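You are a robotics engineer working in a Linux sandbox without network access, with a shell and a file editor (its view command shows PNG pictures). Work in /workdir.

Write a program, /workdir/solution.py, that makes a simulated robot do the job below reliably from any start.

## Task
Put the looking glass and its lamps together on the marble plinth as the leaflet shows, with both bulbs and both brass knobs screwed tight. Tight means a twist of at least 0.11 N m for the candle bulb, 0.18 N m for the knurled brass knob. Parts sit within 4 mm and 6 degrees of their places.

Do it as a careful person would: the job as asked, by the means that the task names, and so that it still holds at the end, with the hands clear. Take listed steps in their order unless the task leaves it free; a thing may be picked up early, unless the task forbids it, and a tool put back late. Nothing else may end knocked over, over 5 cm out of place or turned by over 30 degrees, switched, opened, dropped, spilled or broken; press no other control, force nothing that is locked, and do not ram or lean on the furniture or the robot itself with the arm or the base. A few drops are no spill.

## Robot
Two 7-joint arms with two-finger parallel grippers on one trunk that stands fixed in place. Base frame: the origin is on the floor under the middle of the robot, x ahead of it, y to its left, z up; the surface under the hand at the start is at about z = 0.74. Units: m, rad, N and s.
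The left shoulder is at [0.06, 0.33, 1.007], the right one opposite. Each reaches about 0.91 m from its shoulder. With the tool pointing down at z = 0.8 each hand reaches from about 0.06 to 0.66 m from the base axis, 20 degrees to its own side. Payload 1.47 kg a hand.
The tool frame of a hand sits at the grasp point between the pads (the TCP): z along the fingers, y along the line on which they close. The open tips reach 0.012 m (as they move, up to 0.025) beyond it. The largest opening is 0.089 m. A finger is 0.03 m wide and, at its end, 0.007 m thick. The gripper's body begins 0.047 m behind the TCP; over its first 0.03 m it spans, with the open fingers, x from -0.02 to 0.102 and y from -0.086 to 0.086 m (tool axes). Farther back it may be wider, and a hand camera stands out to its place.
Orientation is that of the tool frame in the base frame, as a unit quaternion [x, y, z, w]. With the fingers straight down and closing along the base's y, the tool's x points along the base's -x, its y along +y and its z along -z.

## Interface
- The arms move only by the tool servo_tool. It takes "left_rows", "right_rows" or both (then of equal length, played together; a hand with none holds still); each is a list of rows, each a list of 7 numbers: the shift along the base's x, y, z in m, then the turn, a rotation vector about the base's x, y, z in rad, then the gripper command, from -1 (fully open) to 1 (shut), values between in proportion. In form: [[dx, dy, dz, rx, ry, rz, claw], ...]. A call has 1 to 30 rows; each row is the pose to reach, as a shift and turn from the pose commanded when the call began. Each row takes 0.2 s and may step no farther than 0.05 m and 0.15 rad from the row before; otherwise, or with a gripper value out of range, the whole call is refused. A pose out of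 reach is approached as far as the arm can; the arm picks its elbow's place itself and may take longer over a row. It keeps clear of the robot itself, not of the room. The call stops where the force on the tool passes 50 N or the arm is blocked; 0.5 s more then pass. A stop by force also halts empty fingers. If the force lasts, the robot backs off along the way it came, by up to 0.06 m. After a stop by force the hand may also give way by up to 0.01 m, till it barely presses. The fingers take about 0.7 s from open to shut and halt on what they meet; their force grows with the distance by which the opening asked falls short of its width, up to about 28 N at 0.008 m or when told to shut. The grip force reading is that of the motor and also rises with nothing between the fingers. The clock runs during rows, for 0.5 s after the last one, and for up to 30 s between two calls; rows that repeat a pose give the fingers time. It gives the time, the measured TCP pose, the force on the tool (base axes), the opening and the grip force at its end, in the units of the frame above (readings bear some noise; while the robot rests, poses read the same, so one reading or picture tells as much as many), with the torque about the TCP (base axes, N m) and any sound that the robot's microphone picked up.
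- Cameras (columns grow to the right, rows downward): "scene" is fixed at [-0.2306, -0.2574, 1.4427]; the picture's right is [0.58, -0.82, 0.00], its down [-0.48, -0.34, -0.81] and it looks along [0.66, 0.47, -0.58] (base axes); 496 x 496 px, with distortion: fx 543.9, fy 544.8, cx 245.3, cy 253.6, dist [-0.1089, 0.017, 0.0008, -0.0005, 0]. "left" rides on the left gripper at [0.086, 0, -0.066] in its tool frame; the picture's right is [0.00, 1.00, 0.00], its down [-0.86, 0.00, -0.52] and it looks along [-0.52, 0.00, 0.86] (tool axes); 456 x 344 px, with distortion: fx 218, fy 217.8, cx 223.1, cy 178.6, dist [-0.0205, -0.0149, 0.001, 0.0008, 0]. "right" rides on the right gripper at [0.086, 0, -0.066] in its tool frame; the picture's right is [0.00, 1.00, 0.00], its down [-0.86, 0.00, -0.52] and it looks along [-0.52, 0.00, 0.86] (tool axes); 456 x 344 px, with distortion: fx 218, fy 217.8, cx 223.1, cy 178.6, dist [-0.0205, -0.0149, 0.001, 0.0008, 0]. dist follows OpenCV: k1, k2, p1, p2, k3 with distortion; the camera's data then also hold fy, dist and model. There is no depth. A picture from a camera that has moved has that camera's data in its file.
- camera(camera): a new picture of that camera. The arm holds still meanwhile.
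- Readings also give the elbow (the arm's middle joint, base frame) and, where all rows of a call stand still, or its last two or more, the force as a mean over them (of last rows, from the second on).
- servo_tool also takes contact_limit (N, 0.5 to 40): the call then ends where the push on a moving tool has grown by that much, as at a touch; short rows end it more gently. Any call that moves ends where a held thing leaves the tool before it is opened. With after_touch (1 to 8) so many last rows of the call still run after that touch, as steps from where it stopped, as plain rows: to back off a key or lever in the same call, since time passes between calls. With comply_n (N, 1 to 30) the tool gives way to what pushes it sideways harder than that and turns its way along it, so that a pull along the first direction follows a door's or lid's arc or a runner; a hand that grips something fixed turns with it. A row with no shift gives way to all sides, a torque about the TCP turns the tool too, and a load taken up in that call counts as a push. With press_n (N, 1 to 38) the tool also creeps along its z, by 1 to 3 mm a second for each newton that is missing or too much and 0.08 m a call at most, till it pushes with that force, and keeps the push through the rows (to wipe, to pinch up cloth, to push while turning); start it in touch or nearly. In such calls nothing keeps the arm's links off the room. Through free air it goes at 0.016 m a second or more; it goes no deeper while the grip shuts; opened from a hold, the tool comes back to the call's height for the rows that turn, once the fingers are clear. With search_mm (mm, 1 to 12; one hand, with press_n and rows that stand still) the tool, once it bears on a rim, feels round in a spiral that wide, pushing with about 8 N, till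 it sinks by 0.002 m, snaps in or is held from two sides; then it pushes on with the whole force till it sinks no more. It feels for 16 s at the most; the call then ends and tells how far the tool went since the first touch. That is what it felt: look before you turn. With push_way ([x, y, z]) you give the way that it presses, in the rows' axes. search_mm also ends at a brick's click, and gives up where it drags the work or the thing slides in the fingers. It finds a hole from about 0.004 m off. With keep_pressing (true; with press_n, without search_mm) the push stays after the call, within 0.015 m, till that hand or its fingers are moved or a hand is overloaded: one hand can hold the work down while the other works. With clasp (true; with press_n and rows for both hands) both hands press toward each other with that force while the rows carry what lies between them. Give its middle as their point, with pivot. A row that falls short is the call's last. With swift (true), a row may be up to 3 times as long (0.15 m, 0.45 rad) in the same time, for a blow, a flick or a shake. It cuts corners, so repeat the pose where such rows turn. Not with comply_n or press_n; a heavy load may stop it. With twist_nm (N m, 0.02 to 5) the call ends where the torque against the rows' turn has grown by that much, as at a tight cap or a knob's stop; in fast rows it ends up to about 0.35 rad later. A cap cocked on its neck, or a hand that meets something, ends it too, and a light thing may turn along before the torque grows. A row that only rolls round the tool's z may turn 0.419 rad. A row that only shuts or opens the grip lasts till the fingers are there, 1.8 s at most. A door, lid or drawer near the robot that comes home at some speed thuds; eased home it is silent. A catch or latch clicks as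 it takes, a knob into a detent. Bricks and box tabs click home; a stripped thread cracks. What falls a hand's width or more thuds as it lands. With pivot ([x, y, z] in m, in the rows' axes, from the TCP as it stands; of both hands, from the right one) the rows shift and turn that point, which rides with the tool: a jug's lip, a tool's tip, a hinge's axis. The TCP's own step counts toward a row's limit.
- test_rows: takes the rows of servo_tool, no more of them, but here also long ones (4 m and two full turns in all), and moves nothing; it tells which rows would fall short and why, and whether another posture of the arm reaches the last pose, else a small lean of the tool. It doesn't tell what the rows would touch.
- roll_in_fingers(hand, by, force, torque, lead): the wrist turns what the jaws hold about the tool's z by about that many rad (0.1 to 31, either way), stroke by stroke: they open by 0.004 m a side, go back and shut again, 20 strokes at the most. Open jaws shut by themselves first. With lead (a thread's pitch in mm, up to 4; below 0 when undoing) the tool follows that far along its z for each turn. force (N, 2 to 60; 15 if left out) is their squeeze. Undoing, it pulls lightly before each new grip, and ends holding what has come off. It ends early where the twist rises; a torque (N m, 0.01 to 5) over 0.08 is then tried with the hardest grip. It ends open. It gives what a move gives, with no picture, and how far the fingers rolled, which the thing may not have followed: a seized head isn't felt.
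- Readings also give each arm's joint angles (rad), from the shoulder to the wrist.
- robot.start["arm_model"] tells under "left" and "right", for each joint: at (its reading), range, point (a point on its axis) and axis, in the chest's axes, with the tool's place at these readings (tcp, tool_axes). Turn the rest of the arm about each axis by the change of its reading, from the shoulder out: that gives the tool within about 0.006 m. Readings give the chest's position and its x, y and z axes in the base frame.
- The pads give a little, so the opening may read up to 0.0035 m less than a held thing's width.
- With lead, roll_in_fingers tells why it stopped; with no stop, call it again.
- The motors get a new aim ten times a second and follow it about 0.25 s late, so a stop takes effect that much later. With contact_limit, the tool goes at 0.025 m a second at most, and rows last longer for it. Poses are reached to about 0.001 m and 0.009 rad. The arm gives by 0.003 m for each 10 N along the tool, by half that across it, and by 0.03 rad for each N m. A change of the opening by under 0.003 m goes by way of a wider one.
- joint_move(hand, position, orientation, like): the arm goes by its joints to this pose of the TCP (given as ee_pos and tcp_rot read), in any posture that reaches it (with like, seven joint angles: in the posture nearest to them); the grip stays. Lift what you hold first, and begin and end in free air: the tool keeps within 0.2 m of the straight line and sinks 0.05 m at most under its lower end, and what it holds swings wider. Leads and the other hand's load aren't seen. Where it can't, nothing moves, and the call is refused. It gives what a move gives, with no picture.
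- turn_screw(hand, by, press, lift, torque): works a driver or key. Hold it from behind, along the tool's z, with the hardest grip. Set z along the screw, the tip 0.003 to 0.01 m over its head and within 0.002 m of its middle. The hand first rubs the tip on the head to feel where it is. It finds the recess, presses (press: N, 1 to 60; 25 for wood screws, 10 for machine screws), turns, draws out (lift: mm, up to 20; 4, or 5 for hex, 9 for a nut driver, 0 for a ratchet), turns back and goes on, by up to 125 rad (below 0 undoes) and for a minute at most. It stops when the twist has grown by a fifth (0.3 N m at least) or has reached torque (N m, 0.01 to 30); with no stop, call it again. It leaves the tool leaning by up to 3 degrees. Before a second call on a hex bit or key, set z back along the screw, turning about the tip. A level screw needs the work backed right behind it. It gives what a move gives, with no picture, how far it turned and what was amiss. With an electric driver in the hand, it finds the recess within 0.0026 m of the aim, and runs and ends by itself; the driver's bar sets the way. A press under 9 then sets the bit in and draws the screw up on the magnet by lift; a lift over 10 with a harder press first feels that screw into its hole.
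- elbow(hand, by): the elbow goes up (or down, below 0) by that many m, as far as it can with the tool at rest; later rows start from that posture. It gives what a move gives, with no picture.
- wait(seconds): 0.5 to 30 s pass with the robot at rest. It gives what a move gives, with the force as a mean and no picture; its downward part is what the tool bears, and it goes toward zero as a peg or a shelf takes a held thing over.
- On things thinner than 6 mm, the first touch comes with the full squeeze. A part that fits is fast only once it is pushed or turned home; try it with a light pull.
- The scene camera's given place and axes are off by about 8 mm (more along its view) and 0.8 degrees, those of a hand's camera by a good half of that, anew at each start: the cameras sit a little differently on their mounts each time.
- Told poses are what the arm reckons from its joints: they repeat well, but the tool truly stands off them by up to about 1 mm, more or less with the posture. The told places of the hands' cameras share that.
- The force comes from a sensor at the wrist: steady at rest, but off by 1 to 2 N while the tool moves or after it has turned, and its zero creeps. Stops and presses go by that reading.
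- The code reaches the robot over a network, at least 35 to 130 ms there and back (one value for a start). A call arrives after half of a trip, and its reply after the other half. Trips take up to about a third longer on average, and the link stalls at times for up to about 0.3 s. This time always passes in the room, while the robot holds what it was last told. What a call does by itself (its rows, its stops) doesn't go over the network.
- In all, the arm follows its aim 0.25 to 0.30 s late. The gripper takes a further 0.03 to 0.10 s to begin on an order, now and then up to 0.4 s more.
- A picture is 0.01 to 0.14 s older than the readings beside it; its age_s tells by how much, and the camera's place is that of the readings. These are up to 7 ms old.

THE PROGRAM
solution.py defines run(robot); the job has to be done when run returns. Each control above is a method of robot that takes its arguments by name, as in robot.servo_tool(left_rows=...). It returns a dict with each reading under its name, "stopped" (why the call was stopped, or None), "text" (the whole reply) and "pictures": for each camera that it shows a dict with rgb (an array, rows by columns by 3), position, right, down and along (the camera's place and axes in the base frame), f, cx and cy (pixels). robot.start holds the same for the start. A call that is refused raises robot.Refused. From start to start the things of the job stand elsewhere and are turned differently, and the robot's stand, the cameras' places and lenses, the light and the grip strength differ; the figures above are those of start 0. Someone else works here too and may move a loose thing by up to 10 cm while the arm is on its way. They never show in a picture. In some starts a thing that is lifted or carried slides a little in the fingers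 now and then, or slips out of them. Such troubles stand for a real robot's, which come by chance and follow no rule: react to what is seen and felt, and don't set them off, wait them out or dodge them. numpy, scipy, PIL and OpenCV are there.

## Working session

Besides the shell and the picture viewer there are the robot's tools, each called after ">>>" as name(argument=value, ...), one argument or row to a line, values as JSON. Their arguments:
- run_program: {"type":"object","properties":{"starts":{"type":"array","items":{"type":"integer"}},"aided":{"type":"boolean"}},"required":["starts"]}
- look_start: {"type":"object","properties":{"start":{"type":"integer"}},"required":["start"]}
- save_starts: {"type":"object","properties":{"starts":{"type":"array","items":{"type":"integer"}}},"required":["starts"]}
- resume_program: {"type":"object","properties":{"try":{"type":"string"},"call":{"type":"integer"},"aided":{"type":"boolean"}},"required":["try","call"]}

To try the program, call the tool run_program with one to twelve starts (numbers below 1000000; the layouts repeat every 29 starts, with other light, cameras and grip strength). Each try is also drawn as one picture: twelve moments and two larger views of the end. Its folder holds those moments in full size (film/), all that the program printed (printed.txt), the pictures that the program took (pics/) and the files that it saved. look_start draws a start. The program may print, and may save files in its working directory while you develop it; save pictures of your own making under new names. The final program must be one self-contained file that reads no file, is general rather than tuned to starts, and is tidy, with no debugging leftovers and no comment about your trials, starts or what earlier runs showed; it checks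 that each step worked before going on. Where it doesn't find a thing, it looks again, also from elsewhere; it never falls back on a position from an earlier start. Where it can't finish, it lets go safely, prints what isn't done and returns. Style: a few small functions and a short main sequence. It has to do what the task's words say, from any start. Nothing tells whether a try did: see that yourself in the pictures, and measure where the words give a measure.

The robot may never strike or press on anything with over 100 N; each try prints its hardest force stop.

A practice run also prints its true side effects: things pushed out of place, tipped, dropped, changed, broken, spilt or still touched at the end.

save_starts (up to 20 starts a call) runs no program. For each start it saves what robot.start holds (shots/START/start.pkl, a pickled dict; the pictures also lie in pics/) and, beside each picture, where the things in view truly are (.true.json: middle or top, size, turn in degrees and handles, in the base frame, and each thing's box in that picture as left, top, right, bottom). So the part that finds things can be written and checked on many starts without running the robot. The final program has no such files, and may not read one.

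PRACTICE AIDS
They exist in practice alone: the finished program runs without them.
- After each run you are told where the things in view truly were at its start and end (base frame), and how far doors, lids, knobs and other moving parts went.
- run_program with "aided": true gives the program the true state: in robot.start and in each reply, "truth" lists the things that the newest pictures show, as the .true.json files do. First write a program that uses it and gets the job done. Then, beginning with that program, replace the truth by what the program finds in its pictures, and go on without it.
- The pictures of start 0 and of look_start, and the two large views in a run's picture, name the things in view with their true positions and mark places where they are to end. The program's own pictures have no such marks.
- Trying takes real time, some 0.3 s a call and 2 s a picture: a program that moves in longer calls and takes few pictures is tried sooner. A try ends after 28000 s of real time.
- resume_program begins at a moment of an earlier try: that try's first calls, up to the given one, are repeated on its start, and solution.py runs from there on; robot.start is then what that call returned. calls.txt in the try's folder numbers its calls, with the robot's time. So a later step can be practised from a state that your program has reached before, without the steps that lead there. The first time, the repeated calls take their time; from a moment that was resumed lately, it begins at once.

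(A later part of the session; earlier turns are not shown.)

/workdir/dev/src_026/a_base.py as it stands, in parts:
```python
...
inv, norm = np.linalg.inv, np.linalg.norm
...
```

```bash
cd /workdir && cat src/a_base.py; cat dev/build.sh
```

```text
"""Puts the looking glass and its lamps together on the marble plinth, in the leaflet's order.

The hand cameras find the parts by colour and outline. A part that lies down, or that the left hand
cannot take from above, is first stood on a free spot; the left hand then fits it by feel.
Poses are 4x4 matrices in the base frame. A part's frame is at its foot, with z along its axis.
"""
import itertools
import re
from contextlib import suppress
from dataclasses import dataclass
from functools import cache, cached_property, partial

import cv2
import numpy as np
from scipy import ndimage
from scipy.spatial import ConvexHull, KDTree
from scipy.spatial.transform import Rotation


class Trouble(Exception):
    """A step did not work."""


# ---------------------------------------------------------------- poses

def shift(x=0.0, y=0.0, z=0.0):
    pose = np.eye(4)
    pose[:3, 3] = x, y, z
    return pose


def twist(step):
    """The pose for a shift and a rotation vector."""
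    pose = shift(*step[:3])
    pose[:3, :3] = cv2.Rodrigues(np.array(step[3:], float))[0]
    return pose


def turn(x=0.0, y=0.0, z=0.0):
    return twist(np.r_[0, 0, 0, np.radians([x, y, z])])


def gap(start, end):
    """The shift and rotation vector from one pose to another."""
    return np.r_[end[:3, 3] - start[:3, 3], Rotation.from_matrix(end[:3, :3] @ start[:3, :3].T).as_rotvec()]


def moved(pose, step):
    return shift(*pose[:3, 3]) @ twist(step) @ shift(*-pose[:3, 3]) @ pose


def apply(pose, points):
    return points @ pose[:3, :3].T + pose[:3, 3]


def heading(vector):
    return np.degrees(np.arctan2(vector[1], vector[0]))


def lean(pose):
    return np.degrees(np.arccos(np.clip(pose[2, 2], -1, 1)))


inv, norm = np.linalg.inv, np.linalg.norm
DOWN = turn(x=180)


# ---------------------------------------------------------------- shapes

def box(x, y, z):
    """The corners of a box; each span is a half width or a (low, high) pair, in mm."""
    return np.array(list(itertools.product(*[(-s, s) if np.isscalar(s) else s for s in (x, y, z)]))) / 1000


def lathe(*rings, y=0):
    """Points on a round body, from (height, radius) pairs in mm."""
    angles = np.radians(np.arange(0, 360, 12))
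    return np.array([(r * np.cos(a), y + r * np.sin(a), h) for h, r in rings for a in angles]) / 1000


def distance(faces, points):
    """How far points are, at least, from a convex body; below 0 inside it."""
    return (points @ faces[:, :3].T + faces[:, 3]).max(-1)


def faces_of(piece):
    return np.unique(ConvexHull(np.r_[piece, piece - [0, 0, 1e-4]]).equations.round(5), axis=0)


GREEN, GREY, WHITE, CREAM, PINK, TAN, BRASS, WOOD, RUST = (1 << i for i in range(9))
TABLE, FELT, MARBLE = 0.740, 0.748, 0.778


@dataclass(eq=False)
class Kind:
    """The shape and looks of a kind of thing, and how it is held."""
    name: str
    colours: list       # of each piece; 0 where only its edges tell
    pieces: list        # convex, the main one first
    width: float = 0    # between the fingers
    hold: float = 0     # height of the TCP over the foot when it is held from above
    waist: float = 0    # height of the pads when it is held from the side
    symmetry: int = 15  # a turn about its axis, in degrees, that leaves it the same

    @property
    def gape(self):
        return self.width + 0.018

    @property
    def points(self):
        return np.vstack(self.pieces)

    @cached_property
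    def faces(self):
        return [faces_of(piece) for piece in self.pieces]

    def distance(self, points):
        return np.min([distance(faces, points) for faces in self.faces], 0)

    @cached_property
    def cloud(self):
        """Points all over its surface."""
        spans = [np.linspace(a, b, int((b - a) / 0.007) + 2) for a, b in zip(self.points.min(0), self.points.max(0))]
        points = np.array(list(itertools.product(*spans)))
        return np.r_[points[abs(self.distance(points) + 0.002) < 0.003], self.points[::3]]

    @property
    def main_pieces(self):
        """Those that have the main colour."""
        return self.pieces[:self.colours.count(self.colours[0])]

    @cached_property
    def middle(self):
        points = np.vstack(self.main_pieces)
        return (points.min(0) + points.max(0)) / 2


PLINTH = Kind("plinth", [WHITE] + [0, 0, 0] * 2, [box(45, 170, 0)] + [piece for s in (1, -1) for piece in (
    box(10.4, (74 * s - 10.4, 74 * s + 10.4), 0), lathe((0, 31), (3, 31), y=134 * s),
    lathe((10, 11.8), (30, 11.8), y=134 * s))])
SOCKETS = Kind("sockets", [BRASS, BRASS], [lathe((38, 31), (46, 31), y=y) for y in (134, -134)])
BULB = Kind("bulb", [CREAM | WHITE, 0], [
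    lathe((18.5, 7.8), (25, 11.1), (35, 14.7), (45, 16.9), (52, 17.3), (62, 16.6), (68, 15.3), (75, 12.9),
          (85, 8.3), (92, 2.4)),
    lathe((0, 3.5), (3, 6.3), (18.5, 6.7))], 0.035, 0.063, 0.052)
SHADE = Kind("shade", [PINK], [lathe((0, 27), (115, 27))], 0.054, 0.105, 0.065)
POST = Kind("post", [WOOD, BRASS | TAN], [box(10, 10, (0, 174)), lathe((174, 3), (200, 3))], 0.020, 0.168, 0.090, 360)
PANE = Kind("pane", [0, 0], [box(69, 3.2, (150, 150)), box(69, 3, (0, 150))], 0.006, 0.140, 0, 180)
STAND = Kind("stand", [TAN | BRASS], [box(45, 18, (0, 24))])
RAIL = Kind("rail", [WOOD], [box(90, 12, (0, 16))], 0.024, 0.027, 0, 180)
KNOB = Kind("knob", [BRASS, BRASS], [lathe((12, 10), (14.5, 13), (23, 13), (27.5, 7), (29.3, 1)),
                                     lathe((0, 8.2), (12, 8.2))], 0.026, 0.035, 0.020)
ROUND = BULB, SHADE, KNOB
cd /workdir; cat src/*.py > solution.py; [ "$1" = final ] || cat dev/hooks.py >> solution.py; [ -n "$2" ] && cat $2 >> solution.py; python -m py_compile solution.py; wc -l solution.py
```

```bash
cd /workdir; cat dev/hooks.py; cat dev/rw.sh dev/lg.sh dev/summ.sh; ls -d */ ; ls tries 2>/dev/null | tail -3
```

```text
# ================================================================ DEV HOOKS
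import sys as _sys, pickle as _pk, time as _time, traceback as _tb, os as _os
np.set_printoptions(precision=4, suppress=True, linewidth=220)
cv2.setNumThreads(1)
_S = dict(truth=[], n=0, t=0, calls=0, troubles=0, cap=4500, log=None)
def _log(*a): print(f"[{_S['t']:.0f}|c{_S['calls']}|v{_S['n']}]", *a, file=_S['log'])
def _mid(kind, pose):
    P = kind.points; return apply(pose, (P.min(0) + P.max(0)) / 2)
def _cmp(kind, pose):
    c = _mid(kind, pose); T = [t for t in _S['truth'] if t['name'].endswith(kind.name) and 'centre' in t]
    s = f"{kind.name}@{c.round(4)} lean {lean(pose):.1f}"
    if not T: return s
    t = min(T, key=lambda t: norm(t['centre'] - c))
    return s + f" ERR {((c - t['centre']) * 1000).round(1)} true tilt {t.get('tilt')}" + (f" yaw {heading(pose[:,0]):.1f}/{t.get('yaw')}" if kind not in ROUND else '')
def _wrap(owner, name, after=None, before=None):
    f = owner[name] if isinstance(owner, dict) else getattr(owner, name)
    def g(*a, **k):
        b = before(*a, **k) if before else None
        r = f(*a, **k)
        if after: after(r, b, *a, **k)
        return r
    if isinstance(owner, dict): owner[name] = g
    else: setattr(owner, name, g)
class _Cut(BaseException): pass
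class _Robot:
    def __init__(s, r): s.r = r; s.start = r.start; s.Refused = r.Refused
    def __getattr__(s, n):
        def f(**k):
            _S['calls'] += 1
            if _time.time() - _S['t0'] > _S['cap'] or _S['troubles'] > 12: raise _Cut()
            try: r = getattr(s.r, n)(**k)
            except s.r.Refused as e: _log('REFUSED', n, str(k)[:300], e); raise
            if n == 'camera': _S['truth'] = r.get('truth') or []; _S['pic'] = r['pictures'][k['camera']]
            else:
                _S['t'] = r['t']; h = k.get('hand') or ('left' if 'left_rows' in k else 'right' if 'right_rows' in k else None)
                if h: print(_S['calls'], n, h, r['t'], r[h+'_ee_pos'], 'F', r[h+'_force'], 'M', r[h+'_moment'], 'w', r[h+'_gripper_width'], r[h+'_finger_force'], 'q', r[h+'_joint angles'], 'el', r[h+'_elbow'], r['stopped'] or '', file=_S['raw'])
                extra = [x for x in r['text'].split('\n') if not x.startswith(('t:', 'left_', 'right_', 'chest', 'head', 'stops so far', 'hardest')) and 'joints allow' not in x and "row's line" not in x]
                if extra: _log('   ', n, h, extra)
            return r
        return f
def _look(v, b, arm):
    tag = [f.name for f in _tb.extract_stack() if f.name not in ('g', '_look', '<listcomp>')][-2:]
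    _pk.dump(dict(n=_S['n'], call=_S['calls'], t=_S['t'], tag='/'.join(tag), hand=arm.side, T=arm.pose, w=arm.opening, mount=arm.mount, white=arm.white, truth=_S['truth'],
                  load=arm.load and (arm.load.kind.name, arm.load.pose), pic={**{k: x for k, x in _S['pic'].items() if k != 'rgb'}, 'png': cv2.imencode('.png', _S['pic']['rgb'])[1]}), _S['views']); _S['views'].flush(); _S['n'] += 1
def _state(b): _pk.dump(dict(n=_S['n'], felt=b.felt, steps=b.steps, clutter=b.clutter, plinth=b.plinth, loose=[(p.kind.name, p.pose, p.score) for p in b.loose], fitted=[(p.kind.name, p.pose) for p in b.fitted]), _S['states']); _S['states'].flush()
_G = globals()
_wrap(Arm, 'look', _look)
_wrap(Bench, 'notice', lambda r, old, b, *a: ([_log('  found', f'{p.score:.2f}', _cmp(p.kind, p.pose)) for p in b.loose if p not in old], _state(b)), lambda b, *a: list(b.loose))
_wrap(Bench, 'survey', before=lambda *a: _log('SURVEY'))
_wrap(_G, 'calibrate', lambda r, b, views, p: _log('calib', views[0].arm.side, r[:3, 3], f'{heading(r[:,0]):.2f}', f'like {likeness(views, PLINTH, r):.2f}'))
_wrap(_G, 'move', before=lambda b, k, g, n: _log('== MOVE', k.name, None if g is None else g[:3, 3], f'real {_time.time()-_S["t0"]:.0f} cpu {_time.process_time():.0f}'))
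_wrap(_G, 'plan', lambda r, _, b, room, part, goal: _log('  plan', r[0].side, f'pick {r[1][:2,3].round(3)} yaw {heading(r[1][:,0]):.0f} tilt {lean(r[1]@DOWN):.0f} c {room.crowding(r[1], part.kind.width+SLACK):.1f} ->', r[2][:3, 3].round(3), f'lean {lean(r[2]):.0f}', 'FINAL' if r[3] else ''))
_wrap(_G, 'approach', lambda r, _, b, room, arm, part, g, views: _log('  approach', 'REPLAN' if r is None else '', _cmp(part.kind, part.pose), 'like', [round(float(likeness([v], part.kind, part.pose)), 2) for v in views[-2:]]))
_wrap(_G, 'lower', lambda r, _, arm, *a, **k: _log(f'  lower -> {r*1000:.1f}', arm.reply[arm.side + '_force']))
_wrap(_G, 'screw_in', lambda r, z, arm, *a: _log('  screw ->', r, f'dz {(arm.pose[2,3]-z)*1000:.1f}'), lambda arm, *a: arm.pose[2, 3])
def _fitted(p, _, views, kind, goal, axes, *a):
    if axes == [0, 1]: _log('  confirm', f'{likeness(views, kind, p):.2f}', (gap(goal, p)[:3] * 1000).round(1), 'goal', _cmp(kind, goal))
_wrap(_G, 'fit', _fitted)
_wrap(_G, 'square_frame', before=lambda b: _log('  SQUARE', [(t['name'][-4:], t['centre'], t['yaw'], t['tilt']) for t in _S['truth'] if t['name'][-4:] in ('post', 'rail')]))
def assemble(b, _f=assemble):
    _S['bench'] = b
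    try: _f(b)
    except Exception: _log('Error', _tb.format_exc()); raise
_oi = Trouble.__init__
Trouble.__init__ = lambda s, *a: (_oi(s, *a), _log('TROUBLE', *a), _S.update(troubles=_S['troubles'] + 1))[0]
_run = run
def run(robot):
    _S.update(log=open('log.txt', 'w', buffering=1), raw=open('raw.txt', 'w', buffering=1), views=open('views.pkl', 'wb'), states=open('states.pkl', 'wb'), t0=_time.time())
    _sys.stdout = _S['log']
    try: _run(_Robot(robot))
    except _Cut: _log('CUT')
    except Exception: _log(_tb.format_exc())
    _log('END', f'real {_time.time()-_S["t0"]:.0f} cpu {_time.process_time():.0f}')
awk -v a=$2 -v b=$3 '$1>=a && $1<=b' /workdir/runs/$1/raw.txt | sed -E 's/ M \[[^]]*\]//; s/_tool|_move//; s/, / /g' | cut -c1-${4:-210}
awk -F'[|]c' -v a=$2 -v b=$3 '/^\[/{split($2,x,"|"); if (x[1]>=a && x[1]<=b) print}' /workdir/runs/$1/log.txt | sed -E 's/^\[[0-9]+\|/[/; s/ +/ /g' | cut -c1-${4:-150}
cd /workdir/runs; for d in $1_start*; do echo "${d#*start}: $(grep -E "TROUBLE|leant|CUT|Error" $d/log.txt | sed -E 's/^\[[0-9]+\|(c[0-9]+)\|(v[0-9]+)\] +/\1\2 /; s/TROUBLE //' | cut -c1-95 | uniq -f1 -c | sed -E 's/^ +//' | head -${2:-6} | tr '\n' ';') $(grep -c 'put together' $d/log.txt)"; done
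__pycache__/
dev/
pics/
runs/
shots/
src/
start0/
v/
```

```bash
cd /workdir && cat dev/probe.py
```

```text
def assemble(b, _f=assemble):
    _f(b); arm = b.fitter
    for part in [p for p in b.fitted if p.kind is KNOB][:1]:
        g = shift(*part.pose[:3, 3]) @ shift(z=KNOB.hold) @ turn(z=90) @ DOWN
        arm.grip(KNOB.gape); arm.travel(shift(z=0.04) @ g); arm.glide(g, step=0.004, touch=5)
        def tr(): arm.look(); return [(t['name'][-4:], t['yaw']) for t in _S['truth'] if t['name'][-4:] in ('post', 'knob') and norm(t['centre'][:2] - part.place) < .01]
        before = tr(); m0 = arm.reply['left_moment'][2]; arm.grip(0); M = []
        for k in range(1, 25):
            arm.glide(g @ turn(z=k)); M.append(round(arm.reply['left_moment'][2] - m0, 3))
            if abs(M[-1]) > 0.2: break
        arm.glide(g); arm.grip(KNOB.gape); _log('PROBE', M, before, tr()); arm.glide(shift(z=0.05) @ g)
```

```bash
cd /workdir && grep -h REFUSED runs/02[3-6]*/log.txt | sed -E 's/([0-9]\.[0-9]{3})[0-9]+/\1/g' | cut -c1-520 | awk 'NR<=6 || NR>14' ; python - <<'E'
import re,glob,numpy as np
Q=[]
for f in glob.glob('/workdir/runs/02[3-6]*/raw.txt'):
    for l in open(f):
        if ' joint_move ' in l:
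            q=eval(re.search(r' q (\[.*?\])',l)[1]); Q.append(q+[l.split()[2]=='left'])
Q=np.array(Q);print(len(Q),Q.min(0),Q.max(0))
i=np.argsort(-Q[:,5])[:25]
print(Q[i].round(2))
E
```

```text
[725|c340|v77] REFUSED joint_move {'hand': 'left', 'position': [0.367, 0.007, 1.05], 'like': [1.359, 0.602, 0.0, 1.922, -1.418, 2.293, -0.707], 'orientation': [-0.194, 0.474, 0.327, 0.793 it found no way there; nothing moved
[784|c379|v83] REFUSED joint_move {'hand': 'left', 'position': [0.368, 0.007, 1.05], 'like': [1.356, 0.603, 0.0, 1.921, -1.418, 2.292, -0.705], 'orientation': [-0.196, 0.474, 0.327, 0.793 it found no way there; nothing moved
[1434|c661|v130] REFUSED joint_move {'hand': 'left', 'position': [0.249, -0.253, 1.05], 'orientation': [0.845, -0.488, 0.187, 0.108], 'like': [1.285, 0.148, 0.0, 1.775, -0.139, 0.796, 0.31 it found no way there; nothing moved
[1326|c730|v144] REFUSED joint_move {'hand': 'right', 'position': [0.470, -0.196, 1.05], 'orientation': [-0.363, 0.365, 0.605, 0.606], 'like': [-0.301, 0.386, 0.0, 2.272, 1.558, 2.136, 0.555 it found no way there; nothing moved
[1393|c770|v150] REFUSED joint_move {'hand': 'right', 'position': [0.470, -0.196, 1.05], 'orientation': [-0.364, 0.364, 0.605, 0.605], 'like': [-0.300, 0.387, 0.0, 2.270, 1.556, 2.136, 0.555 it found no way there; nothing moved
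[1499|c847|v168] REFUSED joint_move {'hand': 'right', 'position': [0.470, -0.196, 1.05], 'orientation': [-0.364, 0.363, 0.605, 0.606], 'like': [-0.301, 0.387, 0.0, 2.269, 1.555, 2.137, 0.553 it found no way there; nothing moved
[2235|c1317|v258] REFUSED joint_move {'hand': 'right', 'position': [0.469, -0.195, 1.05], 'orientation': [-0.363, 0.365, 0.606, 0.605], 'like': [-0.299, 0.385, 0.0, 2.272, 1.558, 2.136, 0.558 it found no way there; nothing moved
7190 [-1.611 -1.314 -0.988  0.703 -1.136  0.293 -2.927  0.   ] [1.337 0.946 1.009 3.039 1.642 2.489 2.925 1.   ]
[[ 1.08  0.78 -0.07  0.85 -0.36  2.49  2.66  0.  ]
 [-0.02  0.37 -0.71  1.47 -0.04  2.41 -0.32  1.  ]
 [ 0.33  0.73  0.03  0.85  0.34  2.32  0.5   0.  ]
 [-0.54  0.91  0.1   0.74  0.79  2.25  1.63  0.  ]
 [ 1.2   0.55 -0.03  1.42 -0.82  2.21  2.36  0.  ]
 [ 0.23  0.47 -0.9   1.01  0.12  2.18 -0.63  1.  ]
 [-0.23  0.32 -0.02  1.18 -0.15  2.15 -0.3   1.  ]
 [-0.24  0.31 -0.01  1.19 -0.15  2.15 -0.3   1.  ]
 [ 1.22  0.46  0.01  1.4  -0.63  2.14  2.43  0.  ]
 [-0.45 -0.28  0.59  2.5  -0.54  2.09  1.92  1.  ]
 [-0.2   0.04 -0.08  1.53 -0.16  2.06 -0.32  1.  ]
 [-0.35  0.66  0.01  1.16  0.86  2.04  1.58  0.  ]
 [-0.35  0.65  0.01  1.16  0.86  2.04  1.58  0.  ]
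 [-0.35  0.65  0.    1.16  0.86  2.04  1.58  0.  ]
 [-0.35  0.65  0.01  1.16  0.86  2.04  1.58  0.  ]
 [-0.35  0.66  0.01  1.16  0.86  2.04  1.58  0.  ]
 [-0.35  0.65  0.01  1.16  0.86  2.04  1.58  0.  ]
 [ 1.25  0.32  0.02  1.78 -0.92  2.03  2.36  1.  ]
 [-0.37  0.66  0.05  1.15  0.84  2.03  1.6   0.  ]
 [-0.37  0.66  0.05  1.16  0.84  2.03  1.59  0.  ]
 [-0.38  0.66  0.06  1.16  0.84  2.03  1.59  0.  ]
 [ 1.18  0.41 -0.05  1.42 -0.59  2.03  2.38  0.  ]
 [-0.37  0.65  0.05  1.17  0.84  2.03  1.58  0.  ]
 [-0.38  0.65  0.06  1.16  0.83  2.02  1.59  0.  ]
 [-0.43 -0.32  0.9   2.12 -0.22  2.01  2.13  1.  ]]
```

```bash
cd /workdir && grep -h "roll_in" runs/026_start88/log.txt runs/026_start100/log.txt | cut -c1-420; grep -h "roll_in" runs/026_start88/raw.txt | cut -c1-150
```

```text
[295|c131|v34]     roll_in_fingers left ['fingers rolled: 18.378', 'strokes: 8', 'stopped: the twist at the wrist rose to the torque asked for']
[495|c208|v48]     roll_in_fingers left ['fingers rolled: 18.5', 'strokes: 7']
[516|c209|v48]     roll_in_fingers left ['fingers rolled: 0.192', 'strokes: 2', 'stopped: the twist at the wrist rose to the torque asked for']
[1341|c659|v132]     roll_in_fingers left ['fingers rolled: 17.977', 'strokes: 7']
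[1402|c660|v132]     roll_in_fingers left ['fingers rolled: 15.708', 'strokes: 6']
[1435|c661|v132]     roll_in_fingers left ['fingers rolled: 4.067', 'strokes: 4', 'stopped: the twist at the wrist rose to the torque asked for']
[1649|c757|v148]     roll_in_fingers left ['fingers rolled: 18.675', 'strokes: 7']
[1709|c758|v148]     roll_in_fingers left ['fingers rolled: 15.708', 'strokes: 6']
[1743|c759|v148]     roll_in_fingers left ['fingers rolled: 5.411', 'strokes: 4', 'stopped: the twist at the wrist rose to the torque asked for']
[333|c166|v40]     roll_in_fingers left ['fingers rolled: 18.5', 'strokes: 7']
[354|c167|v40]     roll_in_fingers left ['fingers rolled: 0.035', 'strokes: 2', 'stopped: the twist at the wrist rose to the torque asked for']
[502|c208|v48]     roll_in_fingers left ['fingers rolled: 18.169', 'strokes: 8', 'stopped: the twist at the wrist rose to the torque asked for']
[1303|c659|v128]     roll_in_fingers left ['fingers rolled: 19.024', 'strokes: 7']
[1363|c660|v128]     roll_in_fingers left ['fingers rolled: 15.708', 'strokes: 6']
[1395|c661|v128]     roll_in_fingers left ['fingers rolled: 3.229', 'strokes: 4', 'stopped: the twist at the wrist rose to the torque asked for']
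[1526|c712|v138]     roll_in_fingers left ['fingers rolled: 18.675', 'strokes: 7']
[1586|c713|v138]     roll_in_fingers left ['fingers rolled: 15.708', 'strokes: 6']
[1630|c714|v138]     roll_in_fingers left ['fingers rolled: 6.353', 'strokes: 5', 'stopped: the twist at the wrist rose to the torque asked for']
131 roll_in_fingers left 295.1 [0.5149, -0.015, 0.855] F [-0.2, 0.0, 0.0] M [-0.01, -0.03, 0.0] w 0.0508 0.0 q [0.393, 0.473, 0.297, 1.763, -0.173, 0.
208 roll_in_fingers left 495.3 [0.5154, 0.253, 0.8552] F [0.5, 1.1, -0.3] M [-0.2, 0.23, -0.04] w 0.0503 0.2 q [-0.058, 0.14, 0.236, 2.22, -0.063, 0.7
209 roll_in_fingers left 515.7 [0.5151, 0.253, 0.855] F [-0.1, 0.4, 0.1] M [-0.06, -0.01, -0.01] w 0.0503 0.1 q [0.136, 0.134, 0.035, 2.225, -0.019, 0
659 roll_in_fingers left 1340.8 [0.5152, 0.0462, 0.9852] F [0.7, 0.7, -0.4] M [-0.15, 0.28, -0.05] w 0.0384 0.0 q [0.134, 0.234, 0.468, 1.726, -0.098,
660 roll_in_fingers left 1401.6 [0.5155, 0.046, 0.9826] F [1.0, 1.0, -0.5] M [-0.19, 0.34, -0.06] w 0.0384 0.0 q [0.093, 0.243, 0.517, 1.728, -0.117, 
661 roll_in_fingers left 1435.4 [0.515, 0.0463, 0.982] F [0.0, 0.1, 0.0] M [-0.01, -0.02, 0.0] w 0.0384 0.1 q [0.311, 0.211, 0.264, 1.745, -0.038, 1.1
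757 roll_in_fingers left 1649.1 [0.5132, 0.1935, 0.9849] F [0.7, 0.9, -0.3] M [-0.18, 0.27, -0.05] w 0.0384 0.1 q [0.185, -0.007, 0.108, 2.0, -0.002, 
758 roll_in_fingers left 1709.2 [0.5129, 0.1921, 0.9835] F [0.5, 0.7, -0.2] M [-0.14, 0.25, -0.04] w 0.0384 0.1 q [0.168, -0.01, 0.122, 2.009, 0.014, 
759 roll_in_fingers left 1743.3 [0.5125, 0.1926, 0.9827] F [0.4, 0.4, -0.1] M [-0.08, 0.14, -0.02] w 0.0384 0.0 q [0.159, -0.005, 0.131, 2.005, 0.014,
```

```bash
cd /workdir && sh dev/lg.sh 026_start97 640 860 190 | grep -v "found" | cut -c1-190 | head -50; sh dev/rw.sh 026_start97 724 730
```

```text
[c641|v126] approach rail@[0.3902 0.4103 0.756 ] lean 0.0 ERR [-0.8 -0.7 0. ] true tilt 0 yaw 60.1/60.0 like [0.86, 0.88]
[c648|v126] lower -> 0.1 [0.0, -0.1, 0.4]
[c655|v128] confirm 0.86 [ 0.4 -0.3 0. ] goal rail@[0.465 0.1184 0.938 ] lean 0.0 ERR [-1. 0.4 0. ] true tilt 0 yaw -90.0/-90.0
[c655|v128] == MOVE knob [0.4651 0.0444 0.946 ] real 1717 cpu 136
[c670|v132] plan left pick [ 0.517 -0.088] yaw -90 tilt 25 c 1.1 -> [0.37 0.46 0.748] lean 0 
[c681|v134] approach knob@[ 0.5168 -0.0821 0.7626] lean 0.0 ERR [-0.2 0.9 0.6] true tilt 0 like [0.72, 0.65]
[c684|v134] servo_tool left ['stopped in row 8 (left hand): the held thing left the tool; the commanded pose is now the measured one']
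[c684|v134] TROUBLE the knob slipped out of the fingers
[c713|v142] plan right pick [ 0.548 -0.071] yaw -120 tilt 30 c 2.1 -> [ 0.47 -0.195 0.762] lean 92 
[c725|v144] approach knob@[ 0.5503 -0.066 0.7626] lean 180.0 ERR [-0.7 -0. 0.6] true tilt 180 like [0.79, 0.54]
[c730|v144] REFUSED joint_move {'hand': 'right', 'position': [0.470435848733814, -0.19674786888767942, 1.05], 'orientation': [-0.36331740052145683, 0.3651496872966905, 0.6053443544125345, 0.
[c735|v144] lower -> 0.0 [-0.1, -0.1, -0.2]
[c753|v148] plan right pick [ 0.549 -0.072] yaw -120 tilt 30 c 2.0 -> [ 0.47 -0.195 0.762] lean 92 
[c765|v150] approach knob@[ 0.5507 -0.0664 0.7626] lean 180.0 ERR [-0.3 0.6 0.6] true tilt 180 like [0.78, 0.5]
[c770|v150] REFUSED joint_move {'hand': 'right', 'position': [0.4702752753975166, -0.19646292825251752, 1.05], 'orientation': [-0.3642027460769367, 0.3646936843917197, 0.6059109039535697, 0.
[c775|v150] lower -> 0.3 [0.1, 0.1, 0.2]
[c778|v150] SURVEY
[c830|v166] plan right pick [ 0.549 -0.071] yaw -120 tilt 30 c 2.0 -> [ 0.47 -0.195 0.762] lean 92 
[c842|v168] approach knob@[ 0.5509 -0.0663 0.7626] lean 180.0 ERR [-0.1 0.7 0.6] true tilt 180 like [0.8, 0.49]
[c847|v168] REFUSED joint_move {'hand': 'right', 'position': [0.4701969260103128, -0.19665186881508795, 1.05], 'orientation': [-0.3648399488820817, 0.36394138115063807, 0.6052739669293845, 0
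[c852|v168] lower -> -1.2 [-0.1, -0.1, 0.0]
725 servo right 1318.6 [0.5477 -0.0714 0.7792] F [-0.1 0.0 0.0] w 0.0325 0.0 q [0.14 0.457 0.377 2.194 1.005 0.143 1.566] el [0.229 -0.2872 1.248] 
726 servo right 1319.6 [0.5471 -0.0708 0.7794] F [-0.3 -0.2 0.4] w 0.0257 28.3 q [0.141 0.457 0.379 2.194 1.005 0.143 1.567] el [0.229 -0.2872 1.248] 
727 servo right 1320.5 [0.5462 -0.0715 0.7988] F [0.1 0.3 -0.9] w 0.0257 28.0 q [0.171 0.394 0.337 2.213 0.956 0.188 1.637] el [0.2131 -0.286 1.2589] 
728 servo right 1323.3 [0.5474 -0.0716 1.0503] F [-0.1 0.0 -0.9] w 0.0257 28.6 q [0.239 -0.056 0.15 2.025 0.452 0.791 2.229] el [0.093 -0.3141 1.3021] 
729 joint right 1326.0 [0.5845 -0.3129 1.0497] F [-0.9 0.4 -0.3] w 0.0257 27.9 q [-0.354 0.654 0.014 1.164 0.859 2.039 1.581] el [0.2669 -0.4061 1.2078] 
```

```bash
cd /workdir; grep PROBE runs/026*/log.txt | sed -E 's/runs.026_start//; s/.log.txt//; s/0\.//g; s/,//g' | cut -c1-260
```

```text
100:[1664|c745|v144] PROBE [24] [('post' 87.0) ('knob' -107.0)] [('post' 87.0) ('knob' -107.0)]
105:[1603|c700|v138] PROBE [18 2 2 19 21] [('post' 87.0) ('knob' 71.0)] [('post' 87.0) ('knob' 71.0)]
108:[1785|c800|v148] PROBE [24] [('post' 89.0) ('knob' 81.0)] [('post' 89.0) ('knob' 81.0)]
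110:[1655|c712|v138] PROBE [21] [('post' 90) ('knob' 125.0)] [('post' 90) ('knob' 125.0)]
112:[1983|c916|v177] PROBE [15 16 18 18 16 14 15 15 15 14 2 17 19 17 18 19 19 2 18 2 18 2 17 18] [('post' 88.0) ('knob' -22.0)] [('post' 88.0) ('knob' -26.0)]
114:[1757|c762|v148] PROBE [24] [('post' 88.0) ('knob' -98.0)] [('post' 88.0) ('knob' -98.0)]
88:[1779|c790|v154] PROBE [23] [('post' 88.0) ('knob' 82.0)] [('post' 88.0) ('knob' 82.0)]
92:[1732|c779|v150] PROBE [15 16 16 2 21] [('post' 87.0) ('knob' -143.0)] [('post' 87.0) ('knob' -139.0)]
93:[1973|c885|v168] PROBE [24] [('post' 88.0) ('knob' 106.0)] [('post' 88.0) ('knob' 106.0)]
96:[2191|c1072|v229] PROBE [25] [('post' 88.0) ('knob' 107.0)] [('post' 88.0) ('knob' 107.0)]
```

```bash
cd /workdir && for s in 112 92 105 100; do echo == $s; grep -hE "roll_in|screw" runs/026_start$s/log.txt | tail -8 | sed -E 's/ +/ /g; s/roll_in_fingers left//' | cut -c1-200; grep -hE " w 0.025" runs/026_start$s/raw.txt | tail -1 | cut -c1-130; done
```

```text
== 112
[1587|c805|v161]  ['fingers rolled: 19.024', 'strokes: 7']
[1647|c806|v161]  ['fingers rolled: 15.708', 'strokes: 6']
[1682|c807|v161]  ['fingers rolled: 3.194', 'strokes: 4', 'stopped: the twist at the wrist rose to the torque asked for']
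[1683|c808|v161] screw -> True dz -4.8
[1824|c860|v171]  ['fingers rolled: 18.675', 'strokes: 7']
[1884|c861|v171]  ['fingers rolled: 15.708', 'strokes: 6']
[1929|c862|v171]  ['fingers rolled: 6.772', 'strokes: 5', 'stopped: the twist at the wrist rose to the torque asked for']
[1930|c863|v171] screw -> True dz -7.6
913 servo_tool left 1981.1 [0.514, 0.0439, 0.9815] F [-0.1, 0.2, -0.1] M [0.03, 0.03, -0.17] w 0.0257 19.9 q [0.55, 0.213, 0.014, 
== 92
[1296|c647|v128]  ['fingers rolled: 19.897', 'strokes: 7']
[1358|c648|v128]  ['fingers rolled: 15.708', 'strokes: 6']
[1382|c649|v128]  ['fingers rolled: 2.426', 'strokes: 3', 'stopped: the twist at the wrist rose to the torque asked for']
[1383|c650|v128] screw -> True dz -5.2
[1578|c742|v144]  ['fingers rolled: 18.5', 'strokes: 7']
[1639|c743|v144]  ['fingers rolled: 15.708', 'strokes: 6']
[1692|c744|v144]  ['fingers rolled: 6.754', 'strokes: 6', 'stopped: the twist at the wrist rose to the torque asked for']
[1693|c745|v144] screw -> True dz -4.7
776 servo_tool left 1729.9 [0.5152, 0.095, 0.9812] F [-0.3, 0.8, 0.0] M [-0.06, -0.05, -0.16] w 0.0256 27.2 q [0.452, 0.134, 0.024
== 105
[1168|c572|v116]  ['fingers rolled: 18.85', 'strokes: 7']
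[1229|c573|v116]  ['fingers rolled: 15.708', 'strokes: 6']
[1263|c574|v116]  ['fingers rolled: 3.595', 'strokes: 4', 'stopped: the twist at the wrist rose to the torque asked for']
[1264|c575|v116] screw -> True dz -5.8
[1469|c663|v132]  ['fingers rolled: 18.675', 'strokes: 7']
[1529|c664|v132]  ['fingers rolled: 15.708', 'strokes: 6']
[1564|c665|v132]  ['fingers rolled: 5.411', 'strokes: 4', 'stopped: the twist at the wrist rose to the torque asked for']
[1565|c666|v132] screw -> True dz -6.0
626 servo_tool right 1339.5 [0.4735, -0.18, 0.7805] F [-0.1, 0.1, -0.1] M [0.01, -0.02, -0.01] w 0.0255 27.3 q [0.335, 0.188, -0.0
== 100
[1303|c659|v128]  ['fingers rolled: 19.024', 'strokes: 7']
[1363|c660|v128]  ['fingers rolled: 15.708', 'strokes: 6']
[1395|c661|v128]  ['fingers rolled: 3.229', 'strokes: 4', 'stopped: the twist at the wrist rose to the torque asked for']
[1396|c662|v128] screw -> True dz -3.9
[1526|c712|v138]  ['fingers rolled: 18.675', 'strokes: 7']
[1586|c713|v138]  ['fingers rolled: 15.708', 'strokes: 6']
[1630|c714|v138]  ['fingers rolled: 6.353', 'strokes: 5', 'stopped: the twist at the wrist rose to the torque asked for']
[1630|c715|v138] screw -> True dz -5.2
711 servo_tool left 1464.1 [0.6148, 0.242, 0.9876] F [0.0, 0.2, 0.3] M [-0.03, 0.01, -0.01] w 0.0255 27.7 q [0.147, 0.302, 0.014, 
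```

```bash
cd /workdir && grep -hE "roll_in" runs/026_start112/log.txt | head -3 | cut -c1-170; sed -n '805,808p' runs/026_start112/calls.txt | cut -c1-150; cat > solution.py <<'E'
import numpy as np
def run(robot):
    p = np.array(robot.start['left_ee_pos']); knob = p[2] > 0.9
    def tr():
        T = robot.camera(camera='left')['truth']
        return [(t['name'][-4:], t['yaw'], round(t['centre'][2], 4), t['tilt']) for t in T if 'centre' in t and np.linalg.norm(np.array(t['centre'][:2]) - p[:2]) < .012]
    print(tr())
    for tq in (0.09, 0.12, 0.15, 0.18, 0.21, 0.25, 0.25, 0.3, 0.35, 0.4, 0.5, 0.7, 1.0):
        r = robot.roll_in_fingers(hand='left', by=28 if tq < .1 else 6, force=15, torque=tq, lead=1.0 if knob else 2.8)
        ex = [x for x in r['text'].split('\n') if not x.startswith(('left_', 'right_', 'chest', 'head', 'stops so far', 'hardest'))]
        print(tq, ex, r['left_moment'][2], r['left_joint angles'][6], tr())
E
```

```text
[296|c132|v34]     roll_in_fingers left ['fingers rolled: 18.658', 'strokes: 8', 'stopped: the twist at the wrist rose to the torque asked for']
[441|c172|v42]     roll_in_fingers left ['fingers rolled: 17.942', 'strokes: 8', 'stopped: the twist at the wrist rose to the torque asked for']
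[1587|c805|v161]     roll_in_fingers left ['fingers rolled: 19.024', 'strokes: 7']
805 1586.9 s roll_in_fingers
806 1646.9 s roll_in_fingers
807 1681.7 s roll_in_fingers
808 1682.7 s servo_tool
```

>>> resume_program(
  try="026_start112",
  call=131,
  aided=true,
)

```text
start 112: the program ran to its end; ended at 502 s after 27 calls; force stops 0; side effects: none; picture: runs/027_start112/film.png
truly, at the start (base frame, m): frosted lamp shade middle [0.383, -0.019, 0.805], turned 159.0 degrees; grooved post middle [0.425, 0.468, 0.758], turned -90.0 degrees; frosted lamp shade middle [0.505, -0.37, 0.766], turned -2.0 degrees; grooved post middle [0.425, 0.398, 0.758], turned -90.0 degrees; two-sided mirror pane middle [0.585, 0.403, 0.823], turned -90.0 degrees; top rail middle [0.367, 0.115, 0.756], turned 180.0 degrees; candle bulb middle [0.313, -0.212, 0.794], turned 85.0 degrees; knurled brass knob middle [0.419, 0.265, 0.762], turned -1.0 degrees; candle bulb middle [0.428, -0.113, 0.794], turned -74.0 degrees; knurled brass knob middle [0.656, 0.082, 0.754], turned -148.0 degrees; marble plinth middle [0.515, 0.118, 0.778], turned -90.0 degrees; green felt board middle [0.455, 0.118, 0.756], turned -90.0 degrees; looking glass leaflet middle [0.771, 0.02, 0.873], turned -85.0 degrees
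truly, at the end (base frame, m): frosted lamp shade middle [0.383, -0.019, 0.805], turned 159.0 degrees; grooved post middle [0.425, 0.468, 0.758], turned -90.0 degrees; frosted lamp shade middle [0.505, -0.37, 0.766], turned -2.0 degrees; grooved post middle [0.425, 0.398, 0.758], turned -90.0 degrees; two-sided mirror pane middle [0.585, 0.403, 0.823], turned -90.0 degrees; top rail middle [0.367, 0.115, 0.756], turned 180.0 degrees; candle bulb middle [0.313, -0.212, 0.794], turned 85.0 degrees; knurled brass knob middle [0.419, 0.265, 0.762], turned -1.0 degrees; candle bulb middle [0.514, -0.016, 0.837], turned -56.0 degrees; knurled brass knob middle [0.656, 0.082, 0.754], turned -148.0 degrees; marble plinth middle [0.515, 0.118, 0.778], turned -90.0 degrees; green felt board middle [0.455, 0.118, 0.756], turned -90.0 degrees; looking glass leaflet middle [0.771, 0.02, 0.873], turned -85.0 degrees; pink t-shirt middle [0.734, -0.406, 0.781], its own corners (two of the hem, then the upper outer ends) [[0.815, -0.409, 0.745], [0.729, -0.429, 0.746], [0.714, -0.324, 0.755], [0.792, -0.465, 0.75]], the middle of its top edge [0.639, -0.352, 0.745], 16% lying open; small washing tub middle [0.74, -0.402, 0.785], turned 90.0 degrees
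[('bulb', -60.0, 0.845, 0)]
0.09 ['t: 296.8', 'fingers rolled: 18.204', 'strokes: 8', 'stopped: the twist at the wrist rose to the torque asked for'] -0.03 -1.061 [('bulb', -45.0, 0.837, 0)]
0.12 ['t: 309.0', 'fingers rolled: 0.017', 'strokes: 2', 'stopped: the twist at the wrist rose to the torque asked for'] -0.04 -1.119 [('bulb', -50.0, 0.837, 0)]
0.15 ['t: 321.2', 'fingers rolled: 0.017', 'strokes: 2', 'stopped: the twist at the wrist rose to the torque asked for'] -0.04 -1.173 [('bulb', -54.0, 0.837, 0)]
0.18 ['t: 333.2', 'fingers rolled: 0.017', 'strokes: 2', 'stopped: the twist at the wrist rose to the torque asked for'] -0.05 -1.23 [('bulb', -57.0, 0.837, 0)]
0.21 ['t: 345.6', 'fingers rolled: 0.017', 'strokes: 2', 'stopped: the twist at the wrist rose to the torque asked for'] -0.05 -1.375 [('bulb', -58.0, 0.837, 0)]
0.25 ['t: 358.1', 'fingers rolled: 0.017', 'strokes: 2', 'stopped: the twist at the wrist rose to the torque asked for'] -0.04 -1.508 [('bulb', -59.0, 0.836, 0)]
0.25 ['t: 370.3', 'fingers rolled: 0.017', 'strokes: 2', 'stopped: the twist at the wrist rose to the torque asked for'] -0.06 -1.642 [('bulb', -60.0, 0.836, 0)]
0.3 ['t: 382.7', 'fingers rolled: 0.017', 'strokes: 2', 'stopped: the twist at the wrist rose to the torque asked for'] -0.07 -1.766 [('bulb', -59.0, 0.836, 0)]
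0.35 ['t: 395.3', 'fingers rolled: 0.017', 'strokes: 2', 'stopped: the twist at the wrist rose to the torque asked for'] -0.07 -1.963 [('bulb', -58.0, 0.836, 0)]
0.4 ['t: 409.2', 'fingers rolled: 0.454', 'strokes: 2', 'stopped: the twist at the wrist rose to the torque asked for'] -0.1 -2.58 [('bulb', -59.0, 0.836, 0)]
0.5 ['t: 446.2', 'fingers rolled: 3.491', 'strokes: 4', 'stopped: it turns too hard, or the strokes slip, at about 0.43 N m'] -0.02 -0.269 [('bulb', -60.0, 0.836, 0)]
0.7 ['t: 474.5', 'fingers rolled: 2.985', 'strokes: 4', 'stopped: it turns too hard, or the strokes slip, at about 0.43 N m'] -0.02 -0.407 [('bulb', -59.0, 0.836, 0)]
1.0 ['t: 502.0', 'fingers rolled: 3.281', 'strokes: 4', 'stopped: it turns too hard, or the strokes slip, at about 0.45 N m'] -0.03 -0.859 [('bulb', -56.0, 0.837, 0)]
```

>>> resume_program(
  try="026_start112",
  call=806,
  aided=true,
)

```text
start 112: the program ran to its end; ended at 1567 s after 27 calls; force stops 0; side effects: none; picture: runs/028_start112/film.png
truly, at the start (base frame, m): frosted lamp shade middle [0.383, -0.019, 0.805], turned 159.0 degrees; grooved post middle [0.425, 0.468, 0.758], turned -90.0 degrees; frosted lamp shade middle [0.505, -0.37, 0.766], turned -2.0 degrees; grooved post middle [0.425, 0.398, 0.758], turned -90.0 degrees; two-sided mirror pane middle [0.585, 0.403, 0.823], turned -90.0 degrees; top rail middle [0.367, 0.115, 0.756], turned 180.0 degrees; candle bulb middle [0.313, -0.212, 0.794], turned 85.0 degrees; knurled brass knob middle [0.419, 0.265, 0.762], turned -1.0 degrees; candle bulb middle [0.428, -0.113, 0.794], turned -74.0 degrees; knurled brass knob middle [0.656, 0.082, 0.754], turned -148.0 degrees; marble plinth middle [0.515, 0.118, 0.778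], turned -90.0 degrees; green felt board middle [0.455, 0.118, 0.756], turned -90.0 degrees; looking glass leaflet middle [0.771, 0.02, 0.873], turned -85.0 degrees
truly, at the end (base frame, m): frosted lamp shade middle [0.515, -0.016, 0.838], turned -67.0 degrees; grooved post middle [0.392, 0.426, 0.758], turned -87.0 degrees; frosted lamp shade middle [0.514, 0.252, 0.838], turned 53.0 degrees; grooved post middle [0.423, 0.399, 0.758], turned -89.0 degrees; two-sided mirror pane middle [0.447, 0.117, 0.778], turned -90.0 degrees; top rail middle [0.366, 0.113, 0.756], turned -179.0 degrees; candle bulb middle [0.515, 0.253, 0.837], turned 104.0 degrees; knurled brass knob middle [0.419, 0.265, 0.762], turned -1.0 degrees; candle bulb middle [0.514, -0.015, 0.837], turned -51.0 degrees; knurled brass knob middle [0.332, 0.162, 0.762], turned 102.0 degrees; marble plinth middle [0.515, 0.119, 0.778], turned -90.0 degrees; green felt board middle [0.455, 0.118, 0.756], turned -90.0 degrees; looking glass leaflet middle [0.777, 0.019, 0.873], turned -87.0 degrees; pink t-shirt middle [0.734, -0.406, 0.781], its own corners (two of the hem, then the upper outer ends) [[0.815, -0.409, 0.745], [0.729, -0.429, 0.746], [0.714, -0.324, 0.755], [0.792, -0.465, 0.75]], the middle of its top edge [0.639, -0.352, 0.745], 16% lying open; small washing tub middle [0.74, -0.402, 0.785], turned 90.0 degrees
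truly, parts that move: pedal bin lid turns from 0 (shut) to 94 (open) degrees: -0 at the start, -0 to -0 on the way, -0 at the end
[]
0.09 ['t: 1540.2', 'fingers rolled: 0.0', 'strokes: 0', 'stopped: the jaws are shut, and hold nothing'] 0.01 0.553 []
0.12 ['t: 1542.4', 'fingers rolled: 0.0', 'strokes: 0', 'stopped: the jaws are shut, and hold nothing'] 0.0 0.553 []
0.15 ['t: 1544.6', 'fingers rolled: 0.0', 'strokes: 0', 'stopped: the jaws are shut, and hold nothing'] 0.01 0.553 []
0.18 ['t: 1546.8', 'fingers rolled: 0.0', 'strokes: 0', 'stopped: the jaws are shut, and hold nothing'] 0.01 0.553 []
0.21 ['t: 1549.0', 'fingers rolled: 0.0', 'strokes: 0', 'stopped: the jaws are shut, and hold nothing'] 0.01 0.553 []
0.25 ['t: 1551.2', 'fingers rolled: 0.0', 'strokes: 0', 'stopped: the jaws are shut, and hold nothing'] 0.0 0.553 []
0.25 ['t: 1553.5', 'fingers rolled: 0.0', 'strokes: 0', 'stopped: the jaws are shut, and hold nothing'] 0.01 0.553 []
0.3 ['t: 1555.7', 'fingers rolled: 0.0', 'strokes: 0', 'stopped: the jaws are shut, and hold nothing'] 0.0 0.553 []
0.35 ['t: 1557.9', 'fingers rolled: 0.0', 'strokes: 0', 'stopped: the jaws are shut, and hold nothing'] 0.0 0.553 []
0.4 ['t: 1560.1', 'fingers rolled: 0.0', 'strokes: 0', 'stopped: the jaws are shut, and hold nothing'] 0.0 0.553 []
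0.5 ['t: 1562.3', 'fingers rolled: 0.0', 'strokes: 0', 'stopped: the jaws are shut, and hold nothing'] 0.0 0.553 []
0.7 ['t: 1564.6', 'fingers rolled: 0.0', 'strokes: 0', 'stopped: the jaws are shut, and hold nothing'] 0.0 0.553 []
1.0 ['t: 1566.8', 'fingers rolled: 0.0', 'strokes: 0', 'stopped: the jaws are shut, and hold nothing'] 0.0 0.553 []
```

```bash
cd /workdir; ls runs | grep -E "^01[3-6]"; grep -n roll runs/01[45]_start0/calls.txt; wc -l runs/01[345]_start0/calls.txt; tail -5 runs/015_start0/printed.txt | cut -c1-200
```

```text
013_start0
014_start0
015_start0
016_start0
runs/014_start0/calls.txt:255:255 404.9 s roll_in_fingers
runs/014_start0/calls.txt:257:257 454.0 s roll_in_fingers
runs/014_start0/calls.txt:259:259 503.4 s roll_in_fingers
runs/015_start0/calls.txt:255:255 404.9 s roll_in_fingers
runs/015_start0/calls.txt:257:257 454.0 s roll_in_fingers
runs/015_start0/calls.txt:259:259 503.4 s roll_in_fingers
runs/015_start0/calls.txt:260:260 539.0 s roll_in_fingers
runs/015_start0/calls.txt:263:263 551.1 s roll_in_fingers
  237 runs/013_start0/calls.txt
  262 runs/014_start0/calls.txt
  267 runs/015_start0/calls.txt
  766 total
```

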